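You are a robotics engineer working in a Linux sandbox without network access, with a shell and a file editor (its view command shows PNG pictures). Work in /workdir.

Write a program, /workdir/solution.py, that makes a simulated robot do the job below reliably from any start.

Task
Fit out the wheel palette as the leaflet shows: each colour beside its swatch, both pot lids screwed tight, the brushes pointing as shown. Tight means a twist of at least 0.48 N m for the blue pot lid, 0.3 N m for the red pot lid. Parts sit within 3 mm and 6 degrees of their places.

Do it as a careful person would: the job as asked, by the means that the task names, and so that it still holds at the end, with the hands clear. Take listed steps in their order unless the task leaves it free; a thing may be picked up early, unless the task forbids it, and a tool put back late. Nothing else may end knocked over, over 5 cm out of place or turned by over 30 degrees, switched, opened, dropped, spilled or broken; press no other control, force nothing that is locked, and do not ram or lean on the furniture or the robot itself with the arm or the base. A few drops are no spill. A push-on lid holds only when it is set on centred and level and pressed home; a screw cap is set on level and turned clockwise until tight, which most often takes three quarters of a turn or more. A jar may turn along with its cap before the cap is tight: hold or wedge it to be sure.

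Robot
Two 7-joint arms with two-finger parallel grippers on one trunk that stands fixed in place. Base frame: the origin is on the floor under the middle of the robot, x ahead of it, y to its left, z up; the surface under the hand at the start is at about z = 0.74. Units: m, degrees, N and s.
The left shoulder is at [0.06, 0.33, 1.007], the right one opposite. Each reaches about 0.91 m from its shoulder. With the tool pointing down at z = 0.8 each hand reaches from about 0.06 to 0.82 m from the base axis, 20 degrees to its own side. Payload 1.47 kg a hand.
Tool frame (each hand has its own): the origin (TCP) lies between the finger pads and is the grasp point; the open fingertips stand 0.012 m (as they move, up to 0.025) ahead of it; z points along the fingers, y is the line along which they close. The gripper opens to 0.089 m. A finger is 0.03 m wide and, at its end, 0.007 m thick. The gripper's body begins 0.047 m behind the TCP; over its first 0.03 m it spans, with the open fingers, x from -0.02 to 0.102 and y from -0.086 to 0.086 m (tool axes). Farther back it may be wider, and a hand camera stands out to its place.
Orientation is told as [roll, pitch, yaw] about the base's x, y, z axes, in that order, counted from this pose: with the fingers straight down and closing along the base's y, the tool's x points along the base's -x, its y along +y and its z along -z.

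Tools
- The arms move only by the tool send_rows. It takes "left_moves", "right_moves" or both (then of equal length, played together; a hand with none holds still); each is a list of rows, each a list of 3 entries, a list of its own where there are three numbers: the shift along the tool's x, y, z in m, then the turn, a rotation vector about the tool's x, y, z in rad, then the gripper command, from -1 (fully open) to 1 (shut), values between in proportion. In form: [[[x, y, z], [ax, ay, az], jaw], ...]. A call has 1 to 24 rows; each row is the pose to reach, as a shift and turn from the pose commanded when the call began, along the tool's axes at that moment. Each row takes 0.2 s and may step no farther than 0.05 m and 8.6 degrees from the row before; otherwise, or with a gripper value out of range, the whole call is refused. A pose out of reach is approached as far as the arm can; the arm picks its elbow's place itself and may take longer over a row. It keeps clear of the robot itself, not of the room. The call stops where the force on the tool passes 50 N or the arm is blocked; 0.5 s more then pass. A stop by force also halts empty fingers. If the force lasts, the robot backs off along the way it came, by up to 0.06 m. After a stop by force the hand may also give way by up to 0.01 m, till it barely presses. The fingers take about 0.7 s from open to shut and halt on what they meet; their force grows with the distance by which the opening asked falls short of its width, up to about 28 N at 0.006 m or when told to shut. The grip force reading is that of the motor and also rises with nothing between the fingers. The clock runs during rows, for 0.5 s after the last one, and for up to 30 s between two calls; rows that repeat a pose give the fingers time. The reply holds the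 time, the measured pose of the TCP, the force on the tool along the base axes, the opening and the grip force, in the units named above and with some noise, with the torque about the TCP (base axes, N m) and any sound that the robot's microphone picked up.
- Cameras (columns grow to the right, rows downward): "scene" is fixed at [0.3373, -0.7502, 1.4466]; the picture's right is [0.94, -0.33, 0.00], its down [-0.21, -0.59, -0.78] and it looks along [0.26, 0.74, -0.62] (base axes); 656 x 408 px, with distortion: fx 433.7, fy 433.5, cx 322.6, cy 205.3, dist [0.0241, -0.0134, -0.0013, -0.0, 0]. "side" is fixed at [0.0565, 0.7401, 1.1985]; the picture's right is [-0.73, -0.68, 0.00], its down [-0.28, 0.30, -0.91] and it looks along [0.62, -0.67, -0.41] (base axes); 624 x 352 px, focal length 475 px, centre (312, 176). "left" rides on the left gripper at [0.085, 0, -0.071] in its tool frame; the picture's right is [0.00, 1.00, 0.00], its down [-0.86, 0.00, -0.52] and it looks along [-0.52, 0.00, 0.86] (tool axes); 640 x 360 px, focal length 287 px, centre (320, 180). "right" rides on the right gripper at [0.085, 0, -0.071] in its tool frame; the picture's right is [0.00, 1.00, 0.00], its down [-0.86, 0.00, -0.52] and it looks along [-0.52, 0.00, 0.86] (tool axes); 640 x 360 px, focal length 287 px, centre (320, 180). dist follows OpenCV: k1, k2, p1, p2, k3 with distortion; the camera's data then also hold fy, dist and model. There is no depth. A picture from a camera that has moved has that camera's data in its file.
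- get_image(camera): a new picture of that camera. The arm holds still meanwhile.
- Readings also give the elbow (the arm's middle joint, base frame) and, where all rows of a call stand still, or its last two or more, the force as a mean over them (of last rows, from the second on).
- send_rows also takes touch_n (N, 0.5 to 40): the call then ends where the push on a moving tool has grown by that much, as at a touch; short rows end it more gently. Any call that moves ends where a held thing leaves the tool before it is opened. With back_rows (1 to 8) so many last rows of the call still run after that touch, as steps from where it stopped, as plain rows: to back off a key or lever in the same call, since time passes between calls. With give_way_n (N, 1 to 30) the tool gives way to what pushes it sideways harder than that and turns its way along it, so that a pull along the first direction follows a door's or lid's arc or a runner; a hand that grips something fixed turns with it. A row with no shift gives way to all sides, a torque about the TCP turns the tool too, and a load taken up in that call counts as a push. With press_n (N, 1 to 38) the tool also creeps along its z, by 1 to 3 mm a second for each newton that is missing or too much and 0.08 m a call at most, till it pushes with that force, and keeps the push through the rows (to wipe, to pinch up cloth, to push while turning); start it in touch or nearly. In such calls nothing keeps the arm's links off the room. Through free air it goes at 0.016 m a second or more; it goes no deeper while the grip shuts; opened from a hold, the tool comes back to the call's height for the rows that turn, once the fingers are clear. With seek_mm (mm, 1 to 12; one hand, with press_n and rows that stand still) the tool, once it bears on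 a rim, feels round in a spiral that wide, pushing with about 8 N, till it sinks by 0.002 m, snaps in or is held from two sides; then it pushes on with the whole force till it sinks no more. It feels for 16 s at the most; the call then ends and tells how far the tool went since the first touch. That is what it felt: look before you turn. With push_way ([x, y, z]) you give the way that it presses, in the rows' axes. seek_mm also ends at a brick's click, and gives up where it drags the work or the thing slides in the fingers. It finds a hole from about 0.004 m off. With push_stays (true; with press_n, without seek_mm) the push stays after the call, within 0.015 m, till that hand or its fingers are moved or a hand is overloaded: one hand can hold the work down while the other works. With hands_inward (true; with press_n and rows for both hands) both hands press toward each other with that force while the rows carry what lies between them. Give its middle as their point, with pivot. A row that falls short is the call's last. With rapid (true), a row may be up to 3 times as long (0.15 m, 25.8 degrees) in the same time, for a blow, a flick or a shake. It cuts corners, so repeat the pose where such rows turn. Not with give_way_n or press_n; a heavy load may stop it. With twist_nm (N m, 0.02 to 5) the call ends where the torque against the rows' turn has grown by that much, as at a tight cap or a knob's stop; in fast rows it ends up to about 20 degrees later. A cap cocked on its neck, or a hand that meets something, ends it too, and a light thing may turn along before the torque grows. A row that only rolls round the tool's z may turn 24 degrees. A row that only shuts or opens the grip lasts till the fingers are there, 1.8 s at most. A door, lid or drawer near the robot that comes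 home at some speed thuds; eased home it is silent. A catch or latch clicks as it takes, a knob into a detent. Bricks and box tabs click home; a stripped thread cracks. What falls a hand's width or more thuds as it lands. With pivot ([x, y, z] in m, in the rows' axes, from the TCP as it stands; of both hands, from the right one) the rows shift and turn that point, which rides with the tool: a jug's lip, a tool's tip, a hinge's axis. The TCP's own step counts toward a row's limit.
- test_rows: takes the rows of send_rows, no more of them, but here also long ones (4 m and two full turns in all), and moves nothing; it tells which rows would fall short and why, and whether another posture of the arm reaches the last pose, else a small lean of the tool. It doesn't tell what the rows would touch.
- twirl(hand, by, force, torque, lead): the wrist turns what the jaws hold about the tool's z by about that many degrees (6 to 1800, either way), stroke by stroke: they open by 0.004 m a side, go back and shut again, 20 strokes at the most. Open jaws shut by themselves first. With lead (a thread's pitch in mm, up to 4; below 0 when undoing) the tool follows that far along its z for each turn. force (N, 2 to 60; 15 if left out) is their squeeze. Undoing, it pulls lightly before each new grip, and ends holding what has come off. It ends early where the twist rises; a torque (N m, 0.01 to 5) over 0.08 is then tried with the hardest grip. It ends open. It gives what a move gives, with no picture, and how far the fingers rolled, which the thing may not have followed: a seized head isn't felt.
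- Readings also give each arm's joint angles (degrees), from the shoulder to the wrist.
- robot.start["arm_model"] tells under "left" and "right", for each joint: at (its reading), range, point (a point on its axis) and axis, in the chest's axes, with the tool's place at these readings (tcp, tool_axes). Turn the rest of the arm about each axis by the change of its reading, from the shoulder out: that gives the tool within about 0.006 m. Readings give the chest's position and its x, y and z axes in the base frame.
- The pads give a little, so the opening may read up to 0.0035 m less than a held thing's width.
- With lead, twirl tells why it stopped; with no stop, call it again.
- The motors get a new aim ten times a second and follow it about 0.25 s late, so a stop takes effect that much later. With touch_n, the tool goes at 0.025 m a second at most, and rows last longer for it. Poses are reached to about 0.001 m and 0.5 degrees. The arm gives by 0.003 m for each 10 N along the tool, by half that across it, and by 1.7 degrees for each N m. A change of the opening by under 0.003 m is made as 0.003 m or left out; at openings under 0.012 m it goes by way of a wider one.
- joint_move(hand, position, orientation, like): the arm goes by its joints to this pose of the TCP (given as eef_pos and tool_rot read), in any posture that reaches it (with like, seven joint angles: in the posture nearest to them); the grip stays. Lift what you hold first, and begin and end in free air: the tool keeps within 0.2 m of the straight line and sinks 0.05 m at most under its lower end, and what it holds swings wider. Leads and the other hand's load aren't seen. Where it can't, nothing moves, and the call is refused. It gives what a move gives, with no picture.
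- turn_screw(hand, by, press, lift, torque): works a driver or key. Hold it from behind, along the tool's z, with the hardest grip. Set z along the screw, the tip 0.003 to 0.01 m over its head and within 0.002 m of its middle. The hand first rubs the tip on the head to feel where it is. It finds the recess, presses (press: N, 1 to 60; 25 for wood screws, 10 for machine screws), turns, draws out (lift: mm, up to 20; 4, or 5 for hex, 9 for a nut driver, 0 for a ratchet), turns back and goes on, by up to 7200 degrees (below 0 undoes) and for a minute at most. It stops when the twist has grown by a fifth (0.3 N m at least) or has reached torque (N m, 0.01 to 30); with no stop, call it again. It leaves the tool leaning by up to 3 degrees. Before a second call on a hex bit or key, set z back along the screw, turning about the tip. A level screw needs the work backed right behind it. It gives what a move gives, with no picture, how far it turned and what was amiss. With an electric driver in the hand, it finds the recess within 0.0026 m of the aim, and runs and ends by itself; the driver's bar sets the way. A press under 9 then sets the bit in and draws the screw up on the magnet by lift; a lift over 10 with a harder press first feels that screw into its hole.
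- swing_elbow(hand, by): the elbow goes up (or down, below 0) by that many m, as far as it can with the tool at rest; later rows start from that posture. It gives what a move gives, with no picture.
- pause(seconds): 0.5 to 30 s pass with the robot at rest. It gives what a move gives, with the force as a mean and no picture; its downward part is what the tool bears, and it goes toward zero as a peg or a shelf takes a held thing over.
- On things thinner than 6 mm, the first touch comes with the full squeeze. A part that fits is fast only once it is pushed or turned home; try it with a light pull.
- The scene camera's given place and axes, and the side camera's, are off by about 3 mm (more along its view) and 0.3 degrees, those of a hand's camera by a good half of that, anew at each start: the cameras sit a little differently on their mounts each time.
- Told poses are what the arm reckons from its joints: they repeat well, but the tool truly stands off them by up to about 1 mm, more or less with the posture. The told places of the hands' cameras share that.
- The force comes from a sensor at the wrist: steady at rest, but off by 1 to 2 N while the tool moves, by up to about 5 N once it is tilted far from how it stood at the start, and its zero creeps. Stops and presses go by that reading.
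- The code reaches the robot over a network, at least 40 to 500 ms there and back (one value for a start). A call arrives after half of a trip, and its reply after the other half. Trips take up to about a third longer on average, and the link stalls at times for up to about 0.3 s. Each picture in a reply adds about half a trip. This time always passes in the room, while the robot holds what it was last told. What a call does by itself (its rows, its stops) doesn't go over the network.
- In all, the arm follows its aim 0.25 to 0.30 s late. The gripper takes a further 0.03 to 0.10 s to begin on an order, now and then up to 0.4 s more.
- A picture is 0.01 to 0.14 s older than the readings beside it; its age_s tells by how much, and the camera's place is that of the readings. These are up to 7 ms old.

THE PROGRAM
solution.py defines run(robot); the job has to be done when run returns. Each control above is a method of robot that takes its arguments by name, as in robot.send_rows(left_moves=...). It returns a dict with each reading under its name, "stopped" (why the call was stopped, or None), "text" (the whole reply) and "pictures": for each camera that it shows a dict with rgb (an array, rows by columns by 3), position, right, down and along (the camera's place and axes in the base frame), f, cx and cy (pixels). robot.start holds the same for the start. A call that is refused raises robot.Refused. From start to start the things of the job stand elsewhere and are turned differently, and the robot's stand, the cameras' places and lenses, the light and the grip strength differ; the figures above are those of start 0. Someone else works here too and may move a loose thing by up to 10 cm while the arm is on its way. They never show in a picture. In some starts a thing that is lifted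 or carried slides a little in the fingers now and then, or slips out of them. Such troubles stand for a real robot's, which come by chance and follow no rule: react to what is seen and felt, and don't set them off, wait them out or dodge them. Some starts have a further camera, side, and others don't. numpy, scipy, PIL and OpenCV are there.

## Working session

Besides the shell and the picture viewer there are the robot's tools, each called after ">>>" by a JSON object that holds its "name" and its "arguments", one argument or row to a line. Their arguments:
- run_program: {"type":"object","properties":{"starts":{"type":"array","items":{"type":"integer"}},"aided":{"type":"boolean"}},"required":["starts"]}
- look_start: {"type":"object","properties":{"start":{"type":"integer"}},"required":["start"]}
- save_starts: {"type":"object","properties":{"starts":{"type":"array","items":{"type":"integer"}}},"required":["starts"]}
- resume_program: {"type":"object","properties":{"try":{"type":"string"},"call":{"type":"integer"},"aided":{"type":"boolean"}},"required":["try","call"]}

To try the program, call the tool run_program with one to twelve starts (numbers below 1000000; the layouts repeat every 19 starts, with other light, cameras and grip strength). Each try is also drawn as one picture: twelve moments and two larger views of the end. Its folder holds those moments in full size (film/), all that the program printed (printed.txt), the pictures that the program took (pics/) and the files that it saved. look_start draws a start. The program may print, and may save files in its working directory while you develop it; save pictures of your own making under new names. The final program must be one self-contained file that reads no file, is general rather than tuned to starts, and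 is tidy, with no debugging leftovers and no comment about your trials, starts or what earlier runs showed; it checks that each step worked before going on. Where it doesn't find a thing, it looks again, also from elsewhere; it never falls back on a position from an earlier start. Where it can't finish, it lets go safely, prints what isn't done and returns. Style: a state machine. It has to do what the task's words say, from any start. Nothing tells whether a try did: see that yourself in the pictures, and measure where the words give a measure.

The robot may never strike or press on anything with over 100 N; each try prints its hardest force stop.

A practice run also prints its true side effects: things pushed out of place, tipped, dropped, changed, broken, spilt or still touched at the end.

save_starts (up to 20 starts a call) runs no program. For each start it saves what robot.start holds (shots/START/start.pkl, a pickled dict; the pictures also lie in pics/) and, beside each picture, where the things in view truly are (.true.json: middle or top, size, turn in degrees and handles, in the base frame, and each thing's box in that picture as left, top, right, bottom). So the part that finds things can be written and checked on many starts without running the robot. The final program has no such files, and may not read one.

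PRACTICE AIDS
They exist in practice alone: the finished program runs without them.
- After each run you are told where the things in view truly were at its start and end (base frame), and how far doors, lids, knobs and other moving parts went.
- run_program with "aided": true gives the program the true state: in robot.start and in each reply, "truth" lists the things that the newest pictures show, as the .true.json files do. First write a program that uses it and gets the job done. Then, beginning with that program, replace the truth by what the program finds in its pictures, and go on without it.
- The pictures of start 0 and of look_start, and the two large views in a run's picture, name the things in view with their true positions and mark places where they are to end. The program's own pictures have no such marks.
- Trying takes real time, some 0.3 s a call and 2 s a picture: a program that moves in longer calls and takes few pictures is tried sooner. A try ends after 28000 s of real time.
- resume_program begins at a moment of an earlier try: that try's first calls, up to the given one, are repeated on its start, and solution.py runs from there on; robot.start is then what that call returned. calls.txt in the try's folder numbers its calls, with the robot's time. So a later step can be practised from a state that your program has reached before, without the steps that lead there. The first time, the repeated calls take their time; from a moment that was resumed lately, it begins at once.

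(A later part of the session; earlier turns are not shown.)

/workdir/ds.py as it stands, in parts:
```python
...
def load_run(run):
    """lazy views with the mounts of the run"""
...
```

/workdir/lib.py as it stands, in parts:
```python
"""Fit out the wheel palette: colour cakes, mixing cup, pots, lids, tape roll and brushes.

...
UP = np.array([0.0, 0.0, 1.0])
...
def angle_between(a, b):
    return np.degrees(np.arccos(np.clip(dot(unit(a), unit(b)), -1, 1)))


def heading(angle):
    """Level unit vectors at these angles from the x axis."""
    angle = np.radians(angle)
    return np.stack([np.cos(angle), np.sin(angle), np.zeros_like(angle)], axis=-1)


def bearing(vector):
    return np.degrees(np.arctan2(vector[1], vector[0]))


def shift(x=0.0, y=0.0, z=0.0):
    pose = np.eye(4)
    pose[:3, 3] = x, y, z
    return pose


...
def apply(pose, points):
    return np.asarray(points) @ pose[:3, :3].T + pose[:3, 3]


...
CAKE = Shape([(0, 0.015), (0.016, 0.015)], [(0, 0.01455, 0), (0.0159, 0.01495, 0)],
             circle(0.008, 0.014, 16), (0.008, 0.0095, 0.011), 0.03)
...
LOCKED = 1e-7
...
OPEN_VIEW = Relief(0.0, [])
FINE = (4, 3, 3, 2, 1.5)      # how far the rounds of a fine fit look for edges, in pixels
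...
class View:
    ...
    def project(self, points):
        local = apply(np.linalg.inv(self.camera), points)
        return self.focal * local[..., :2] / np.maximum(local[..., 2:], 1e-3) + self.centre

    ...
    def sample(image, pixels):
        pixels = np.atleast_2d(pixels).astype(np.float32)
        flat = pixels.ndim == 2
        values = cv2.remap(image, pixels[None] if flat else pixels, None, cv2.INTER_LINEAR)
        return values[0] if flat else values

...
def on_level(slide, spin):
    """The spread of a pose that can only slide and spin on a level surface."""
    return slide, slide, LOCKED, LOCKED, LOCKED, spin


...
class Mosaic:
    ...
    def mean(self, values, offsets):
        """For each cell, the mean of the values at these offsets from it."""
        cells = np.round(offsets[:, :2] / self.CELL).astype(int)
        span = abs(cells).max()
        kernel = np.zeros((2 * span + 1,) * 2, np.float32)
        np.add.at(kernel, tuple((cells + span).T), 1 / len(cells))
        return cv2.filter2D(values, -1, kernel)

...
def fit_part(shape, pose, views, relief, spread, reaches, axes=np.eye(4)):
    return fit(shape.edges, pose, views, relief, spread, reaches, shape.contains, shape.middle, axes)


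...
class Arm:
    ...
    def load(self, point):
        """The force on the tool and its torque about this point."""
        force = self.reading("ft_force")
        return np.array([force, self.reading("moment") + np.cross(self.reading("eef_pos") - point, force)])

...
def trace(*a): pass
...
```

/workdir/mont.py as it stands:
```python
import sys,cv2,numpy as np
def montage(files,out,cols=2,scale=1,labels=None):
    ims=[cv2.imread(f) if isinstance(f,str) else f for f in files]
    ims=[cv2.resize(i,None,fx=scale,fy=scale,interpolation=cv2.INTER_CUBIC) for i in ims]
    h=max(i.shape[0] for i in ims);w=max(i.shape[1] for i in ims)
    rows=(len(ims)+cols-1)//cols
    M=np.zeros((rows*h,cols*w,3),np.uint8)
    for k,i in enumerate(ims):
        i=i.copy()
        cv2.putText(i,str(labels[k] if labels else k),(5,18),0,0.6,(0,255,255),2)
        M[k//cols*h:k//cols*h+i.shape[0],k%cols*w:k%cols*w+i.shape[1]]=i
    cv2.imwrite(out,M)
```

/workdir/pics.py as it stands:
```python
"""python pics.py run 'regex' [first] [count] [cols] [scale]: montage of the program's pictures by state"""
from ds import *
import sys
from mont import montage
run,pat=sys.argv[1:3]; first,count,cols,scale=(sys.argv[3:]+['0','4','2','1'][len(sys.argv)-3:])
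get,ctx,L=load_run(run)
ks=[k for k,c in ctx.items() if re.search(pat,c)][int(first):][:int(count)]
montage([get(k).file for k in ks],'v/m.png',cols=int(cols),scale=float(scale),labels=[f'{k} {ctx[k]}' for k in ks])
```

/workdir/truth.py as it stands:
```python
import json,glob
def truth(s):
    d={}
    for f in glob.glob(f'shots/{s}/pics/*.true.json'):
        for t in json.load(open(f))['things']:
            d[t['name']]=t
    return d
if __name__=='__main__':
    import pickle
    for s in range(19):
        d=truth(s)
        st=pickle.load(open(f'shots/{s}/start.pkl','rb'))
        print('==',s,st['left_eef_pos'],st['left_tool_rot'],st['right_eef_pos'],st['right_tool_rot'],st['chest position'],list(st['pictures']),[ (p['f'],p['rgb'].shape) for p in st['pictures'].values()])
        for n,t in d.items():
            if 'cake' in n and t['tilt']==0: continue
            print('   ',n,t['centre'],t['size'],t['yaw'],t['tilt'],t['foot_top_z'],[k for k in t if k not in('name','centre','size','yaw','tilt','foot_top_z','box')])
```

```bash
cd /workdir; export OMP_NUM_THREADS=1 OPENBLAS_NUM_THREADS=1; sed -i "s/if s in('SEARCH',/if s in('DROP','SEARCH',/; s/{'SEARCH':'SEARCH',/{'DROP':'DROP','SEARCH':'S',/; s/s,_,part=l.partition(' '); cur=s/s,_,part=re.sub(r' \\\\d+ \\\\d+$','',l).partition(' '); cur=s/" an.py; python an.py 016 | sed 's/ P a / Pa /g' | cut -c1-1900
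```

```text
016_start1 grip 28  | yellow:P DROP LOST S Pa 0.0 | orange:P via7.8 DROP LOST S P P via19.8 a 1.0 P P via16.9 a -0.0 P P via18.3 a -2.6 P P via16.5 a -0.9 P via21.4 a -0.6 Pa -0.1 | green:P a 3.7 -0.0 | beige:P DROP LOST S P P S P S Pa -0.0 P P via17.7 a -0.7 P S P P via40.0 a -0.7 P via17.6 a -0.5 Pa 0.1 | mixing cup:P DROP LOST S Pa -0.0 | blue pot:P DROP LOST S Pa 0.1 | red pot:P DROP LOST S Pa 7.9 7.5 0.1 | blue lid:P a -0.1 R T534:0.62 | red lid:P a 0.1 R T536:0.45 | tape roll:P DROP LOST S Pa -0.1 | black brush:P DROP LOST S Pa -0.1 | red brush:P a 0.3 I || The palette is fitted out.
016_start4 grip 28  | insp:found black brush   0.4451, -0.3595, 0.7541 , 1, 0.47, 0 | orange:P DROP LOST S Pa 0.6 | red:P S P via0.0 a -0.1 Pa -0.2 | pink:P DROP LOST S Pa 0.0 | purple:P DROP LOST S Pa 0.1 | green:P a 3.5 4.4 4.8 4.5 3.4 a -0.0 | blue:P a 4.0 3.8 0.2 | teal:P DROP LOST S Pa 4.1 0.3 | black:P a 4.1 0.1 | grey:P DROP LOST S Pa -0.0 | mixing cup:P DROP LOST S P P S P S P S P S P S P S | blue pot:P S P P S P S P S S | red lid:P DROP LOST S Pa -0.4 R T536:0.43 | tape roll:P DROP LOST S Pa 0.2 | red brush:P DROP LOST S P S P S P S P S P S P S P S Pa 1.6 P S Pa -0.2 | black brush:P a 16.7 a 16.8 ASIDE P P S P S P S P S S I I I || Not done: mixing cup, blue pot, blue lid, black brush
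016_start6 grip 28  | insp:found black brush   0.5386, -0.1326, 0.7496 , 0, 0.62, 0 | yellow:P DROP LOST S Pa -0.0 | orange:P DROP LOST S P via23.7 a 0.1 P P P via21.4 a 0.2 Pa 0.2 | red:P a 3.8 3.4 0.0 | pink:P a 4.3 0.1 | black:P DROP LOST S Pa 0.2 | beige:P a 3.7 -0.2 | mixing cup:P DROP LOST S P ASIDE ASIDE ASIDE ASIDE ASIDE ASIDE ASIDE ASIDE ASIDE ASIDE a -0.1 Pa -0.2 | blue pot:P DROP LOST S Pa -0.3 | red pot:P LOST S P DROP LOST S Pa 6.5 -0.6 | blue lid:P a 0.3 R T531:0.63 | red lid:P a -0.3 R T536:0.45 | tape roll:P S P DROP LOST S Pa -0.0 | red brush:P DROP LOST S P S P P S P S P S P S Pa 7.1 7.2 6.9 7.0 6.8 ASIDE Pa 8.3 8.3 8.7 8.6 8.7 a 8.8 9.2 8.9 9.1 8.9 ASIDE I | black brush:P DROP LOST S Pa 0.1 P S Pa 6.8 6.8 6.7 6.5 6.3 a 6.2 6.0 5.9 6.1 5.9 ASIDE P P S Pa -0.4 I || Not done: red brush
016_start9 grip 28  | yellow:P via8.3 a -0.1 Pa 0.5 | red:P via8.3 a a 1.4 P S Pa -0.5 | blue:P DROP LOST S Pa -1.8 | green:P DROP LOST S Pa -0.2 | mixing cup:P DROP LOST S Pa 0.3 | blue pot:P a 7.7 7.6 -0.1 | blue lid:P DROP LOST S Pa 0.1 R T534:0.63 | red lid:P a 0.0 R T537:0.43 | tape roll:P DROP LOST S Pa 0.1 | black brush:P DROP LOST S Pa 0.2 | red brush:P DROP LOST S Pa 0.2 I || The palette is fitted out.
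016_start10 grip 28  | pink:P DROP LOST S Pa 0.6 | purple:P a 3.9 3.8 0.1 | green:P a 4.3 4.3 0.6 | teal:P DROP LOST S Pa 0.2 | mixing cup:P DROP LOST S Pa 0.8 | blue pot:P a 7.8 0.2 | red pot:P a 7.5 7.9 7.2 7.5 7.3 a 7.7 -0.5 | blue lid:P DROP LOST S Pa 1.1 R T536:0.63 | red lid:P a -0.3 R R T537:0.42 | tape roll:P DROP LOST S Pa -0.1 | black brush:P DROP LOST S P S P S P S Pa 6.0 7.9 6.0 6.0 5.8 ASIDE Pa 4.0 6.8 6.2 6.0 6.6 a 4.4 4.7 0.9 I || The palette is fitted out.
016_start14 grip 28  | yellow:P via0.6 DROP LOST S Pa 0.2 | orange:P via1.5 a 0.1 Pa 0.1 | blue:P DROP LOST S P S Pa -0.1 | green:P DROP LOST S Pa 0.1 | beige:P DROP LOST S Pa -0.1 | mixing cup:P DROP LOST S Pa 0.1 | red pot:P a 7.6 7.9 8.0 7.8 7.8 a 0.1 | blue lid:P DROP LOST S Pa 0.3 R T532:0.63 | red lid:P a -0.0 R T538:0.46 | tape roll:P DROP LOST S Pa 0.0 | black brush:P a 0.1 I || The palette is fitted out.
```

```bash
cd /workdir && export OMP_NUM_THREADS=1 OPENBLAS_NUM_THREADS=1; cat > seg.sh <<'E'
#!/bin/bash
# seg.sh run 'part' [width] : compact trace of one part, with stops
awk -v p="$2" '/^[A-Z]/{on=index($0,p)>0} on' $1/trace.txt | grep -v '  seed\|flat' | sed -E 's/^ +[0-9.]+ [lr] n.*(stopped in row [0-9]+ \(\w+ hand\):?|touch)(.{0,40}).*/ @\2/; /^ +[0-9.]+ [lr] n/d; s/picture /#/; s/ (left|right)$//' | grep -v "@_n\|@ the push\|@ the twist" | sed "s/ $2//" | sed 's/np.float64//g; s/array//g; s/np\.//g; s/  */ /g; s/[][(),]//g; s/ 0\./ ./g; s/-0\./-./g; s/  */ /g; s/palette/pal/' | tr '\n' '|' | sed 's/|\([A-Z]\)/\n\1/g' | grep -v '^\(CHOOSE\|PLAN\|RELEASE\|GRASP\|CARRY\|LOST\)[a-z ]*|\?$' | sed 's/| sight [a-z]* [a-z]* [^|]*//g' | cut -c1-${3:-220}
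E
chmod +x seg.sh; ./seg.sh runs/016_start1 'orange cake'; echo; ./seg.sh runs/016_start1 'beige cake'; grep -n 'passed\|force' runs/016_start1/trace.txt | cut -c1-300
```

```text
APPROACH| #21| sight .92 .1 -.1 1.4| TRUTH -.7 .5 .4 t 27 27| plan left 0 7.8 8 35
DROP 8 16
SEARCH| #22| #23| pal .89 -.1 .5 -.16| found .5481 .0531 .7766 90 .72 0
APPROACH| #24| sight .77 1. -.9 1.4| TRUTH -.8 .3 .8 t 89 90
APPROACH| #25| sight .75 .7 -.5 1.6| TRUTH -.4 . .5 t 90 90| plan right 0 19.8 36 35
ALIGN| #26| held .61 -1.1 -.1 . -.8 -. .59 -1. -.2 -1.3 -.4 -. | TRUTH -.9 .7 .3 t 89 90
SEAT| @ the force on the tool changed by as muc| gap 1.0 . .
APPROACH| #27| sight .69 -.5 -.8 .2| TRUTH -1. 1. -.6 t 94 90
APPROACH| #28| sight .77 -.1 -.2 .4| TRUTH -1. .9 -.3 t 95 90| plan right 0 16.9 45 40
ALIGN| #29| held .75 -.1 . . -1.1 . .85 .5 -. .7 -4. -.| TRUTH -.6 .7 -.4 t 89 85
SEAT| @ the force on the tool changed by as muc| gap -.0 . .
APPROACH| #30| sight .5 .2 -2.2 .4| TRUTH -.2 .8 -1.2 t 94 90
APPROACH| #37| sight .78 -.4 .5 .6| TRUTH -.4 1. -2.7 t 93 90| plan left 0 18.3 32 35
ALIGN| #38| held .81 .2 .1 . 3. . .8 .2 . -1.1 3.2 . | TRUTH -.8 1.1 -2.3 t 87 87
SEAT| @ the force on the tool changed by as muc| gap -2.6 . .
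APPROACH| #39| sight .74 -.4 -.6 .4| TRUTH -.4 1.6 -1.2 t 94 90
APPROACH| #40| sight .77 -.1 -.1 .9| TRUTH -.4 1.4 -1.1 t 93 90| plan left 0 16.5 42 45
ALIGN| #41| held .75 .4 -. . .8 -. .78 -.4 -.1 -3.8 1.9 -. | TRUTH -.2 1.2 -.9 t 89 86
SEAT| @ the force on the tool changed by as muc| gap -.9 . .
APPROACH| #42| sight .77 -1.5 -2. .1| TRUTH -.4 .9 -.5 t 94 90| plan right 0 21.4 54 40
ALIGN| #43| held .86 .6 -.1 . -3.8 . .74 2.5 . -.4 -3.5 . | TRUTH 1.4 -.4 -. t 4 3
SEAT| @ the force on the tool changed by as muc| gap -.6 . .
APPROACH| #44| sight .82 -1.1 .6 .4| TRUTH .1 -.2 .1 t 0 0| plan right 1 1.6 0 0
ALIGN| #45| held .74 -1.3 -.7 -. -. . .75 -1.1 -.8 -.2 -.4 . | TRUTH .3 .2 .2 t 0 0| pal .84 .5 .4 -.05
SEAT| @ the force on the tool changed by as muc| gap -.1 . .
CHECK| #46| pal .84 .3 -.2 .02| sight .81 .5 . .5| TRUTH .2 .1 .1 t 0 0

APPROACH| #68| sight .82 .1 .4 1.8| TRUTH -.9 .7 .1 t 0 0| plan left 1 .0 0 0
DROP 1 7
SEARCH| #69| #70| pal .89 -.2 -.1 -.01| found .7066 .1852 .7627 90 .74 0
APPROACH
APPROACH
SEARCH| #73| @ the force on the tool passed its limit | #74| found None| @ the arm was blocked hand on the other | #75| #76| #77| #78| #79| #80| #81| #82| #83| #84| #85| #86| #87| #88| pal .87 .9 -.3 .11| found .6016 .04
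APPROACH| #89| sight .23 -.9 -.8 .2
SEARCH| #90| #91| pal .91 -1. .2 -.14| found .7065 .185 .7628 90 .75 0
APPROACH
ALIGN| #93| held .73 -1. -.1 . -.9 -. .83 -2.7 -. -8.2 .4 . | TRUTH -.4 . -.1 t 91 91
SEAT| @ the force on the tool changed by as muc| gap -.0 . .
APPROACH| #94| sight .6 -. 1.4 .2| TRUTH -.3 1.4 -1.3 t 90 90
APPROACH| #95| sight .87 -.3 -.1 .4| TRUTH -.5 1. -.9 t 92 90| plan left 0 17.7 38 40
ALIGN| #96| held .76 1.6 -.1 -. .5 -. .77 1.7 -.1 -.2 .1 . | TRUTH -.6 .5 -.5 t 89 88
SEAT| @ the force on the tool changed by as muc| gap -.7 . .
APPROACH| #97| sight .21 -. -.6 .2
SEARCH| #98| #99| pal .89 1. -.5 .05| found .6428 .169 .7644 91 .73 0
APPROACH| #100| sight .59 .5 1.3 .2| TRUTH -.5 -. -.6 t 95 90
APPROACH| #101| sight .6 .2 -.4 .6| TRUTH -.4 .5 -.8 t 90 90| plan right 0 40.0 16 16
ALIGN| #102| held .78 1. .3 . -.4 . .78 1.1 .3 -. -.6 . | TRUTH .3 -1.1 -.4 t 90 90
SEAT| @ the force on the tool changed by as muc| gap -.7 . .
APPROACH| #103| sight .46 -1.7 1.1 .4| TRUTH -.4 2. 1.3 t 95 90| plan left 0 17.6 55 40
ALIGN| #104| held .35 -.1 -. -. 1.4 -. .61 12.1 .2 -1.7 2.4 -. | TRUTH .6 1.1 -2. t 2 175
SEAT| @ the force on the tool changed by as muc| gap -.5 . .
APPROACH| #105| sight .75 -1.3 -1.1 .9| TRUTH -.9 . .1 t 0 180| plan left 1 .0 0 0
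ALIGN| #106| held .7 -.4 .5 -. . -. .76 .7 .6 -1.2 -.2 -. | TRUTH -.9 -.2 .2 t 0 180| pal .89 -.7 .8 -.04
SEAT| @ the force on the tool changed by as muc| gap .1 . .
CHECK| #107| pal .87 .1 -.3 -.01| sight .83 -.4 .1 .8| TRUTH -1.6 -.2 .1 t 0 180
148:    121.0 l n18 [0.7052, 0.0091, 0.7966] [-0.1, 4.9, 150.3] miss [ 0.6 -0.   6. ] 0.2 F[0.0, 0.0, 0.6] M[0.0, 0.0, 0.01] w0.0301 28.0 st0.624 j6 61.5/61 j7 2.5/-3 j5 -14.5 {'touch_n': 3.0} stopped in row 14 (left hand): the force on the tool changed by as much as was asked; the commanded pose no
232:    217.1 r n10 [0.5035, 0.1591, 0.7825] [0.2, 35.8, -45.0] miss [ 0.2 -0.2  7. ] 0.2 F[0.6, -0.4, 0.2] M[0.08, 0.08, 0.01] w0.0301 27.9 st0.593 j6 61.8/66 j7 -88.4/-120 j5 -21.6 {'touch_n': 3.0} stopped in row 5 (right hand): the force on the tool changed by as much as was asked; the commanded 
268:    253.3 r n11 [0.5122, 0.2134, 0.7797] [0.0, 41.0, -90.3] miss [0.1 0.3 6. ] 0.3 F[0.7, -0.4, 0.6] M[0.05, 0.05, 0.05] w0.0301 27.8 st0.527 j6 13.2/31 j7 -47.7/-115 j5 -16.8 {'touch_n': 3.0} stopped in row 7 (right hand): the force on the tool changed by as much as was asked; the commanded pos
306:    289.9 l n17 [0.664, -0.0635, 0.7965] [0.1, 4.9, 145.2] miss [0.  0.1 6. ] 0.2 F[0.0, 0.0, 0.6] M[0.02, 0.0, 0.01] w0.0301 27.8 st0.625 j6 60.6/61 j7 -2.9/-2 j5 2.7 {'touch_n': 3.0} stopped in row 14 (left hand): the force on the tool changed by as much as was asked; the commanded pose now li
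344:    325.5 r n17 [0.6223, -0.0753, 0.7962] [0.0, -0.5, -19.9] miss [ 0.3 -0.4  6.7] 0.2 F[0.4, 0.2, 0.5] M[-0.03, 0.07, -0.01] w0.0294 27.9 st0.541 j6 54.1/50 j7 -151.4/-135 j5 27.0 {'touch_n': 3.0} stopped in row 13 (right hand): the force on the tool changed by as much as was asked; the command
379:    360.7 l n10 [0.5126, 0.284, 0.78] [0.0, 32.0, 89.8] miss [0.4 0.2 3.4] 0.2 F[0.3, 0.7, 0.7] M[-0.01, 0.07, -0.04] w0.0294 27.8 st0.385 j6 53.7/46 j7 -138.7/-139 j5 56.0 {'touch_n': 3.0} stopped in row 10 (left hand): the force on the tool changed by as much as was asked; the commanded pose n
421:    414.5 l n11 [0.5125, 0.268, 0.7786] [0.3, 44.1, 90.3] miss [0.4 0.3 5.1] 0.3 F[0.7, 0.8, 0.4] M[-0.02, 0.07, -0.06] w0.0294 27.6 st0.393 j6 66.3/54 j7 -147.3/-149 j5 66.0 {'touch_n': 3.0} stopped in row 8 (left hand): the force on the tool changed by as much as was asked; the commanded pose 
458:    469.6 r n11 [0.4795, 0.1749, 0.7786] [-0.1, -36.1, -19.9] miss [ 0.3 -0.1  5.4] 0.1 F[0.2, 0.2, 0.8] M[-0.02, 0.03, -0.03] w0.0301 27.8 st0.548 j6 46.8/51 j7 -73.8/-63 j5 -36.1 {'touch_n': 3.0} stopped in row 7 (right hand): the force on the tool changed by as much as was asked; the commande
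488:    495.1 r n17 [0.6952, -0.0334, 0.795] [-0.1, 0.1, -100.0] miss [0.2 0.  5.9] 0.2 F[0.5, 0.2, 0.8] M[-0.05, 0.1, -0.01] w0.0294 28.0 st0.626 j6 66.8/66 j7 -58.3/-55 j5 8.3 {'touch_n': 3.0} stopped in row 14 (right hand): the force on the tool changed by as much as was asked; the commanded pose
529:    542.1 l n18 [0.5805, -0.0638, 0.7965] [-0.2, -5.1, 14.8] miss [ 0.2 -0.2  6.3] 0.3 F[0.1, -0.5, 0.9] M[0.07, 0.01, 0.02] w0.0294 28.0 st0.564 j6 56.5/50 j7 -107.7/-123 j5 -35.6 {'touch_n': 3.0} stopped in row 14 (left hand): the force on the tool changed by as much as was asked; the commande
564:    571.7 r n18 [0.5501, 0.051, 0.7988] [0.0, -0.1, -40.0] miss [-0.4  0.3  9.7] 0.1 F[0.6, 0.0, -0.1] M[-0.04, 0.1, -0.01] w0.0294 28.1 st0.546 j6 51.5/52 j7 -101.4/-102 j5 -1.2 {'touch_n': 3.0} stopped in row 9 (right hand): the force on the tool changed by as much as was asked; the commanded 
571:    580.6 r n18 [0.5506, 0.0501, 0.7951] [0.1, -0.1, -40.0] miss [-0.4 -0.1  6. ] 0.1 F[0.6, 0.2, 0.3] M[-0.04, 0.07, -0.01] w0.0294 27.8 st0.545 j6 51.0/51 j7 -101.4/-102 j5 -1.4 {'touch_n': 3.0} stopped in row 15 (right hand): the force on the tool changed by as much as was asked; the commande
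607:    611.8 l n17 [0.551, -0.0326, 0.7953] [0.0, 0.1, 99.8] miss [0.4 0.2 6.1] 0.2 F[0.0, -0.4, 0.8] M[0.06, -0.01, 0.01] w0.0301 27.4 st0.535 j6 51.6/50 j7 -32.4/-44 j5 -18.9 {'touch_n': 3.0} stopped in row 13 (left hand): the force on the tool changed by as much as was asked; the commanded pose 
641:    635.5 l n18 [0.5399, 0.0081, 0.7951] [0.1, 0.1, 70.1] miss [ 0.4 -0.3  6.4] 0.2 F[-0.1, -0.2, 1.1] M[0.07, -0.02, 0.01] w0.0301 27.9 st0.503 j6 48.5/46 j7 -62.1/-76 j5 -21.8 {'touch_n': 3.0} stopped in row 14 (left hand): the force on the tool changed by as much as was asked; the commanded p
679:    670.8 r n17 [0.6943, 0.0489, 0.7994] [-0.2, 14.4, -124.8] miss [0.8 0.3 6.9] 0.3 F[0.7, 0.2, 0.5] M[-0.01, 0.1, 0.01] w0.0291 28.1 st0.610 j6 48.3/48 j7 -33.0/-32 j5 13.0 {'touch_n': 3.0} stopped in row 12 (right hand): the force on the tool changed by as much as was asked; the commanded pos
714:    700.4 l n17 [0.6639, 0.0806, 0.7949] [0.2, -0.2, 100.3] miss [-0.1  0.4  6. ] 0.4 F[-0.4, -0.2, 1.0] M[0.08, -0.04, 0.01] w0.0294 28.0 st0.580 j6 57.0/57 j7 -52.2/-57 j5 -9.5 {'touch_n': 3.0} stopped in row 13 (left hand): the force on the tool changed by as much as was asked; the commanded 
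748:    724.3 l n17 [0.6226, 0.0913, 0.7949] [0.0, 0.0, 20.2] miss [0.5 0.1 6.1] 0.1 F[-0.1, -0.2, 1.0] M[0.04, -0.04, 0.01] w0.0301 27.9 st0.536 j6 52.1/50 j7 -124.3/-137 j5 -20.9 {'touch_n': 3.0} stopped in row 14 (left hand): the force on the tool changed by as much as was asked; the commanded po
828:    792.5 l n15 [0.7113, 0.2045, 0.9133] [1.6, -2.5, 69.1] miss [10.5 13.8 -6.8] 68.7 F[-0.5, 0.4, -0.1] M[0.0, -0.09, 0.01] w0.089 0.1 st0.612 j6 76.5/75 j7 -92.5/-98 j5 -15.4  stopped in row 6 (left hand): the force on the tool passed its limit at 53 N (the readings are from after the stop) (h
1019:    914.0 r n10 [0.5928, 0.1508, 0.779] [0.1, 45.9, -90.0] miss [ 0.5 -0.1  6. ] 0.1 F[1.1, 0.1, 0.5] M[0.03, 0.1, 0.1] w0.0301 28.1 st0.547 j6 53.7/40 j7 -112.4/-121 j5 90.1 {'touch_n': 3.0} stopped in row 7 (right hand): the force on the tool changed by as much as was asked; the commanded pos
1064:    975.5 l n11 [0.6521, 0.1857, 0.7802] [-0.2, 39.2, 90.0] miss [-0.1  0.4  5.3] 0.4 F[0.3, 0.4, 1.1] M[0.04, 0.03, -0.02] w0.0294 27.5 st0.516 j6 50.0/54 j7 -118.0/-128 j5 41.8 {'touch_n': 3.0} stopped in row 8 (left hand): the force on the tool changed by as much as was asked; the commanded 
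1137:   1068.7 r n10 [0.5667, 0.1804, 0.7814] [15.2, -4.3, -91.3] miss [-0.2  0.1  5.3] 0.2 F[0.6, 0.5, 0.5] M[-0.07, 0.08, -0.03] w0.0294 27.7 st0.615 j6 54.3/55 j7 -37.7/-30 j5 -2.0 {'touch_n': 3.0} stopped in row 7 (right hand): the force on the tool changed by as much as was asked; the commanded
1174:   1122.2 l n10 [0.4605, -0.0025, 0.7771] [0.1, -42.3, 45.1] miss [ 0.1 -0.2  5.5] 0.2 F[-0.2, -0.4, 1.7] M[-0.04, 0.08, 0.06] w0.0294 28.2 st0.459 j6 56.9/57 j7 -45.3/-38 j5 -48.9 {'touch_n': 3.0} stopped in row 6 (left hand): the force on the tool changed by as much as was asked; the commande
1202:   1144.0 l n18 [0.5809, 0.0806, 0.7944] [-0.1, 0.3, 45.2] miss [-0.2 -0.1  6.1] 0.4 F[0.1, -0.1, 0.8] M[0.04, -0.02, 0.02] w0.0294 28.1 st0.503 j6 45.7/46 j7 -107.9/-110 j5 -2.1 {'touch_n': 3.0} stopped in row 14 (left hand): the force on the tool changed by as much as was asked; the commanded
1299:   1205.7 r n16 [0.6221, 0.009, 0.7931] [0.1, -9.5, -39.8] miss [ 0.4 -0.2  6. ] 0.3 F[1.4, 0.0, 0.9] M[-0.13, 0.05, -0.03] w0.0538 28.0 st0.568 j6 53.7/51 j7 -119.0/-99 j5 24.2 {'touch_n': 3.0} stopped in row 12 (right hand): the force on the tool changed by as much as was asked; the commanded
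1370:   1253.1 r n20 [0.6956, -0.1284, 0.8035] [0.1, 0.0, -64.8] miss [ 0.2 -0.5  6.1] 0.1 F[0.8, 0.1, 0.8] M[-0.06, 0.13, 0.01] w0.04 28.6 st0.592 j6 64.3/59 j7 -113.1/-98 j5 32.1 {'touch_n': 3.0} stopped in row 16 (right hand): the force on the tool changed by as much as was asked; the commanded p
1454:   1308.0 l n20 [0.5495, -0.1288, 0.8117] [0.0, -0.1, 34.6] miss [ 0.1 -0.6 13.1] 0.1 F[0.1, 0.1, 1.5] M[0.0, -0.01, 0.04] w0.0403 27.2 st0.597 j6 61.5/61 j7 -97.2/-102 j5 -10.3 {'touch_n': 3.0} stopped in row 7 (left hand): the force on the tool changed by as much as was asked; the commanded p
1461:   1315.3 l n20 [0.5489, -0.1282, 0.8113] [0.2, 0.3, 34.6] miss [-0.1 -0.6 13.5] 0.4 F[0.2, -0.1, 1.2] M[0.01, 0.05, 0.02] w0.0403 27.8 st0.597 j6 62.0/61 j7 -97.4/-102 j5 -10.1 {'touch_n': 3.0} stopped in row 7 (left hand): the force on the tool changed by as much as was asked; the commanded p
1468:   1324.6 l n20 [0.5498, -0.1279, 0.8039] [-0.2, -0.1, 34.6] miss [ 0.1 -0.2  5.3] 0.2 F[0.3, -0.2, 1.2] M[0.02, 0.0, 0.03] w0.0403 28.0 st0.595 j6 60.3/60 j7 -97.1/-102 j5 -10.5 {'touch_n': 3.0} stopped in row 17 (left hand): the force on the tool changed by as much as was asked; the commanded
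1502:   1355.1 r n15 [0.6947, -0.1273, 0.8287] [0.0, -0.1, -69.9] miss [ 0.  -0.2  5.9] 0.1 F[0.4, -0.1, 0.8] M[-0.03, 0.05, -0.01] w0.0467 27.6 st0.594 j6 78.8/62 j7 -67.8/-92 j5 -58.6 {'touch_n': 3.0} stopped in row 12 (right hand): the force on the tool changed by as much as was asked; the comman
1601:   1492.9 r n16 [0.5505, -0.1274, 0.8286] [0.1, 0.0, -59.9] miss [ 0.1 -0.4  6.1] 0.1 F[0.6, 0.1, 0.6] M[-0.03, 0.09, 0.01] w0.0467 27.6 st0.459 j6 69.2/45 j7 -60.3/-98 j5 -59.9 {'touch_n': 3.0} stopped in row 12 (right hand): the force on the tool changed by as much as was asked; the commanded
1754:   1669.0 r n15 [0.6229, -0.1268, 0.7926] [-0.1, -4.9, -54.6] miss [ 0.5 -0.1  5.9] 0.4 F[0.6, 0.2, 0.7] M[-0.04, 0.07, 0.0] w0.04 28.3 st0.518 j6 76.8/46 j7 -67.1/-99 j5 -72.5 {'touch_n': 3.0} stopped in row 11 (right hand): the force on the tool changed by as much as was asked; the commanded 
1818:   1715.2 r n20 [0.6104, -0.2018, 0.7963] [0.3, -0.1, -179.9] miss [-0.3 -0.3  5.9] 0.4 F[0.9, 0.4, 0.9] M[-0.05, 0.14, 0.0] w0.0099 27.7 st0.491 j6 63.7/45 j7 46.5/13 j5 -56.2 {'touch_n': 3.0} stopped in row 16 (right hand): the force on the tool changed by as much as was asked; the commanded 
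1849:   1740.8 r n20 [0.6111, -0.175, 0.797] [0.0, 0.0, -180.0] miss [0.1 0.2 6.3] 0.1 F[0.5, -0.1, 0.8] M[-0.06, 0.07, -0.01] w0.0096 28.3 st0.498 j6 63.4/45 j7 48.1/16 j5 -55.0 {'touch_n': 3.0} stopped in row 16 (right hand): the force on the tool changed by as much as was asked; the commanded pos
```

```bash
cd /workdir && export OMP_NUM_THREADS=1 OPENBLAS_NUM_THREADS=1; sed -n '808,836p' runs/016_start1/trace.txt | grep -v '  seed\|flat\|sight' | sed -E 's/ M\[[^]]*\]//' | cut -c1-380; python pics.py runs/016_start1 'SEARCH beige' 2 4 4 0.7
```

```text
APPROACH beige cake
REFUSED
REFUSED
REFUSED
REFUSED
REFUSED
REFUSED
REFUSED
REFUSED
REFUSED
    780.9 l n16 [0.5737, 0.3097, 0.8828] [-8.3, 11.9, 147.3] miss [-118.9  124.1   50.5] 25.1 F[-1.0, 0.0, 0.5] w0.04 0.0 st0.391 j6 30.2/30 j7 -26.2/-27 j5 -3.8   
    781.9 l n6 [0.5915, 0.2967, 0.8766] [-7.6, 13.9, 151.0] miss [-101.1  111.1   44.3] 21.0 F[-2.9, 7.5, 3.1] w0.04 0.0 st0.402 j6 28.0/28 j7 -21.1/-22 j5 -4.2   
    782.8 l n6 [0.5915, 0.2962, 0.8761] [-7.5, 14.0, 150.9] miss [-101.1  110.6   43.8] 21.1 F[-3.5, 7.1, 3.2] w0.04 0.1 st0.401 j6 27.9/28 j7 -21.3/-22 j5 -4.0   
  picture 72 left
SEARCH beige cake
    784.6 l n18 [0.5923, 0.3017, 0.8735] [-7.6, 13.5, 150.0] miss [-121.4  111.6  -46.6] 113.7 F[0.3, 14.9, -2.6] w0.087 0.0 st0.403 j6 28.1/28 j7 -23.1/-24 j5 -3.7   {'the right wrist leant on something, up to 14 N': ''}
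    789.0 l n18 [0.7147, 0.2076, 0.9104] [0.0, -0.2, 39.3] miss [ 1.  17.5 -9.7] 1.4 F[-15.0, 32.7, -7.4] w0.089 0.2 st0.608 j6 74.2/73 j7 -122.0/-130 j5 -17.3   {'the right wrist leant on something, up to 14 N': ''}
    790.3 l n3 [0.7167, 0.1995, 0.9158] [0.1, -0.5, 38.6] miss [ 3.   9.4 -4.3] 0.8 F[-10.3, 42.3, -12.9] w0.089 0.0 st0.613 j6 75.6/74 j7 -122.1/-130 j5 -17.6   
  picture 73 left
    792.5 l n15 [0.7113, 0.2045, 0.9133] [1.6, -2.5, 69.1] miss [10.5 13.8 -6.8] 68.7 F[-0.5, 0.4, -0.1] w0.089 0.1 st0.612 j6 76.5/75 j7 -92.5/-98 j5 -15.4  stopped in row 6 (left hand): the force on the tool passed its limit at 53 N (the readings are from after the stop) (hand on the other arm); the comma {'stops so far': '1, the hardest at 53 N'}
  picture 74 left
```

View /workdir/v/m.png

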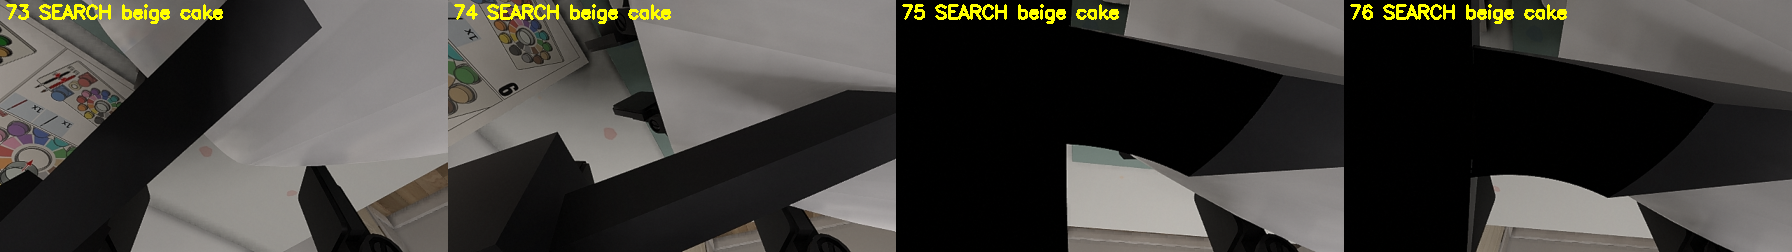

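```bash
cd /workdir && export OMP_NUM_THREADS=1 OPENBLAS_NUM_THREADS=1; sed -n '792,808p' runs/016_start1/trace.txt | grep -v '  seed\|flat' | sed -E 's/ M\[[^]]*\]//' | cut -c1-260; grep -c REFUSED runs/01[356]*/trace.txt | grep -v ':0'; grep -i -m2 refus runs/016_start1/calls.txt | cut -c1-400; grep -l 'leant' runs/01*/trace.txt; cat kin.py | head -40
```

```text
   found beige cake (array([0.7066, 0.1852, 0.7627]), 90, 0.74, 0)
CHOOSE beige cake
PLAN beige cake
APPROACH beige cake
    758.2 l n15 [0.2985, 0.5994, 1.0005] [0.0, -0.1, 93.6] miss [-1.5 -0.6  0.5] 0.3 F[-0.1, -0.3, 0.6] w0.0883 0.1 st0.372 j6 70.1/69 j7 -124.5/-135 j5 -11.5   
    763.0 r n20 [0.4648, -0.2642, 0.9275] [19.3, 8.4, -118.4] miss [-0.1  1.   0.1] 0.1 F[0.7, 0.4, 0.0] w0.0403 0.0 st0.283 j6 29.0/30 j7 -44.3/-36 j5 -6.1   
    767.8 r n20 [0.6297, 0.0706, 0.8565] [34.7, 27.2, -129.2] miss [0.1 0.8 1.3] 0.1 F[0.4, 0.6, 0.0] w0.0403 0.1 st0.511 j6 42.6/35 j7 53.1/62 j5 -77.1   
REFUSED
    771.0 r n11 [0.6873, 0.1865, 0.8309] [-0.7, 49.9, 173.6] miss [-0.  -0.6  0.9] 0.3 F[0.2, 0.4, 0.0] w0.0403 0.1 st0.625 j6 51.1/46 j7 92.6/97 j5 -75.0   
  picture 71 right
   sight beige cake 0.76 [ 0.9 -0.5] 0.4
   TRUTH [-0.   1.  -0.5] t 89 90
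CHOOSE beige cake
PLAN beige cake
APPROACH beige cake
runs/016_start1/trace.txt:11
runs/016_start1/trace.txt
import numpy as np,pickle
from scipy.spatial.transform import Rotation as Rot
st=pickle.load(open('/workdir/shots/0/start.pkl','rb'))
def fk(h,q,m=None):
    m=st['arm_model'][h]
    R=np.eye(3);t=np.zeros(3);P=[];A=[]
    for p,a,q0,qq in zip(m['point'],m['axis'],m['at'],q):
        a=np.array(a);a=a/np.linalg.norm(a);p=np.array(p)
        P.append(R@p+t);A.append(R@a)
        Rj=Rot.from_rotvec(a*np.radians(qq-q0)).as_matrix()
        t=R@(p-Rj@p)+t;R=R@Rj
    c=np.array(st['chest position'])
    return R@m['tcp']+t+c,R@np.array(m['tool_axes']).T,np.array(P)+c,np.array(A)
if __name__=='__main__':
    np.set_printoptions(precision=4,suppress=True)
    for h in('left','right'):
        p,R,P,A=fk(h,[0]*7);print(p,R,P,A,sep='\n')
    print(fk('right',[42.1, 49.2, -9.3, 67.5, 7.6, 63.9, -147.1])[:2])
```

```bash
cd /workdir && export OMP_NUM_THREADS=1 OPENBLAS_NUM_THREADS=1; cat > crop.py <<'E'
"""python crop.py run:k:name ... : zoomed crops around the true place of a part (or x,y,z)"""
from ds import *
import sys
ims=[]; cache_={}
size=int([a[2:] for a in sys.argv if a.startswith('-s')][0]) if any(a.startswith('-s') for a in sys.argv) else 90
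for a in sys.argv[1:]:
    if a.startswith('-'): continue
    run,ks,n=a.split(':'); run='runs/'+run.replace('_','_start')
    if run not in cache_: cache_[run]=load_run(run)
    get,ctx,L=cache_[run]
    for k in map(int,ks.split(',')):
        v=get(k)
        if ',' in n: c=np.array(eval(n)); lab=''
        else:
            t=[t for m,t in v.truth.items() if n in m][0]; c=np.array(t['centre']); lab=t['tilt']
        im=cv2.getRectSubPix(cv2.imread(v.file),(size,size),tuple(map(float,v.project(c)))); im=cv2.resize(im,(320,320),interpolation=cv2.INTER_CUBIC)
        cv2.putText(im,f"{k} {ctx[k]} {lab}",(2,14),0,0.45,(0,255,255),1); ims.append(im)
cols=min(5,len(ims))
while len(ims)%cols: ims.append(ims[0]*0)
cv2.imwrite('v/m.png',np.vstack([np.hstack(ims[i:i+cols]) for i in range(0,len(ims),cols)]))
E
python crop.py 016_1:68,95,96,104,105,106,107:beige 016_1:29,43,45:orange; grep -h 'TRUTH.* 1[0-9][0-9]$' runs/016*/trace.txt | wc -l;  for r in runs/016*; do awk -v r=$r '/^[A-Z]/{s=$0} /TRUTH.* t [0-9]+ 1[0-9][0-9]/{print r, s}' $r/trace.txt | sort | uniq -c; done
```

```text
18
      2 runs/016_start1 ALIGN beige cake
      1 runs/016_start1 APPROACH beige cake
      1 runs/016_start1 CHECK beige cake
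      1 runs/016_start10 ALIGN teal cake
      1 runs/016_start10 APPROACH teal cake
      1 runs/016_start10 CHECK teal cake
      1 runs/016_start14 ALIGN blue cake
      2 runs/016_start14 APPROACH blue cake
      1 runs/016_start14 CHECK blue cake
      2 runs/016_start6 ALIGN orange cake
      1 runs/016_start6 APPROACH orange cake
      1 runs/016_start6 CHECK orange cake
      1 runs/016_start9 ALIGN blue cake
      1 runs/016_start9 APPROACH blue cake
      1 runs/016_start9 CHECK blue cake
```

View /workdir/v/m.png

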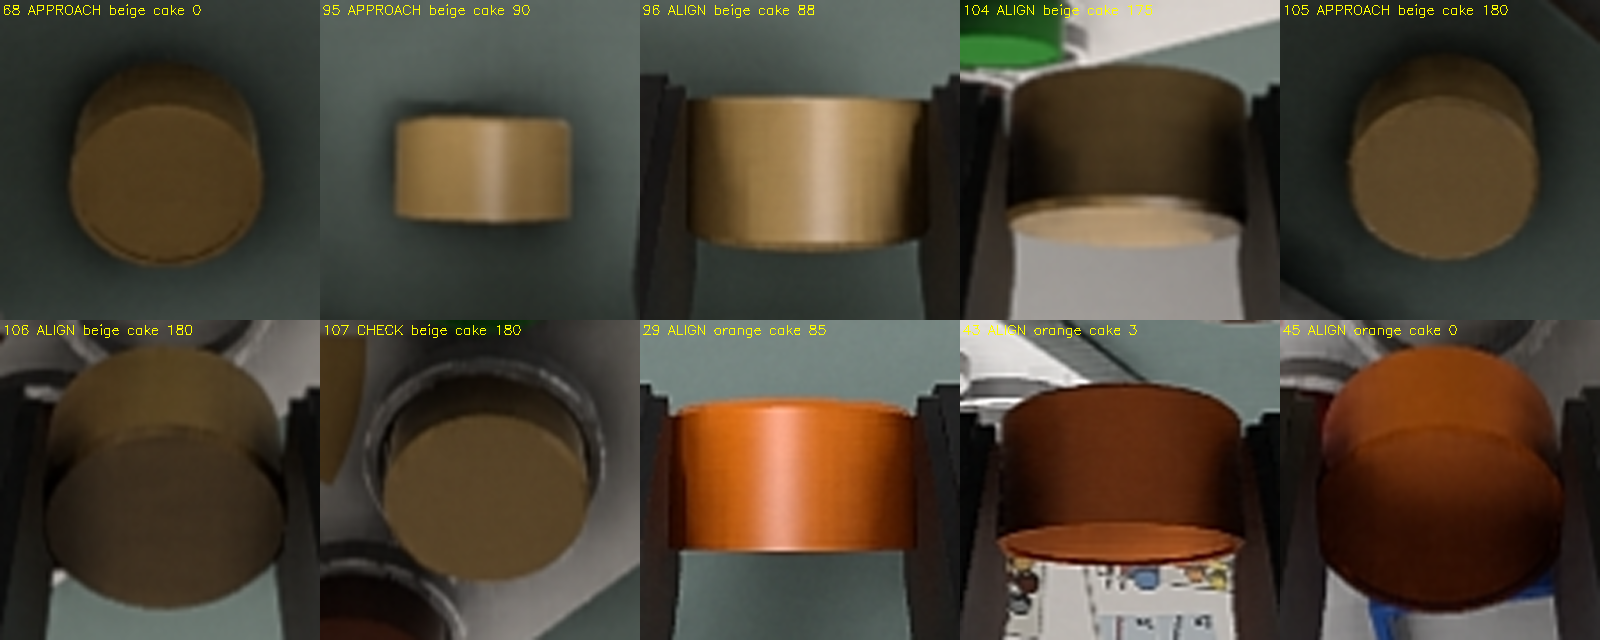

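```bash
cd /workdir && export OMP_NUM_THREADS=1 OPENBLAS_NUM_THREADS=1; cat > t26.py <<'E'
# collect radial profiles of the cakes' far edge
from ds import *
import sys
out=[]
R=np.arange(0.010,0.01801,0.0002)
for run in sorted(glob.glob('runs/01[356]_*')):
    get,ctx,L=load_run(run)
    for k,c in ctx.items():
        if not (c.endswith('cake') and c.split()[0] in('APPROACH','CHECK','ALIGN')): continue
        v=get(k); t=(v.truth or {}).get(c.split(' ',1)[1].replace('cake','colour cake'))
        if not t or t['tilt'] not in (0,1,179,180): continue
        pose=shift(*np.array(t['centre'])-CAKE.middle)
        pose,q=fit_part(CAKE,pose,[v],OPEN_VIEW,on_level(0.002,LOCKED),FINE)
        top=apply(pose,UP*0.016); far=bearing(top-v.eye)
        ang=far+np.arange(-180,180,5.0)
        pts=top+R[None,:,None]*heading(ang)[:,None]
        strip=v.sample(v.image,v.project(pts))
        wall=v.sample(v.image,v.project(top-0.004*UP+0.015*heading(ang)))
        out.append(dict(run=run,k=k,state=c.split()[0],name=c.split()[1],flip=t['tilt']>90,q=q,strip=strip,wall=wall,dist=np.linalg.norm(top-v.eye),el=90-angle_between(v.eye-top,UP)))
pickle.dump(out,open('v/face.pkl','wb')); print(len(out))
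E
time python t26.py; cat > t27.py <<'E'
from ds import *
D=pickle.load(open('v/face.pkl','rb')); rng=np.random.default_rng(0)
rows=[]
for st in ('APPROACH','ALIGN','CHECK'):
    d=[x for x in D if x['state']==st]; print(st,len(d),np.median([x['dist'] for x in d]),np.median([x['el'] for x in d]))
    fl=[x for x in d if x['flip']][:5]; up=[x for x in d if not x['flip']]; up=[up[i] for i in rng.choice(len(up),15,replace=False)]
    ims=[]
    for x in fl+up:
        s=x['strip'][14:59]; s=s/s[:,:5].mean()*110
        im=cv2.resize(np.clip(s[...,::-1],0,255).astype(np.uint8).transpose(1,0,2),(170,123),interpolation=cv2.INTER_CUBIC)
        cv2.putText(im,f"{'FLIP ' if x['flip'] else ''}{x['name']} {x['run'][14:]}",(2,12),0,0.4,(255,255,255),1); ims.append(im)
    rows+=[np.hstack(ims[:10]),np.hstack(ims[10:])]
cv2.imwrite('v/m.png',np.vstack(rows))
E
python t27.py
```

```text
734
APPROACH 244 0.1601634660518631 57.615220047365284
ALIGN 251 0.12350293001065604 45.94620632231469
CHECK 239 0.14835346125040996 54.67028993925045
real	0m22.125s
user	0m21.082s
sys	0m0.665s
/workdir/t27.py:9: RuntimeWarning: invalid value encountered in divide
  s=x['strip'][14:59]; s=s/s[:,:5].mean()*110
/workdir/t27.py:10: RuntimeWarning: invalid value encountered in cast
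  im=cv2.resize(np.clip(s[...,::-1],0,255).astype(np.uint8).transpose(1,0,2),(170,123),interpolation=cv2.INTER_CUBIC)
```

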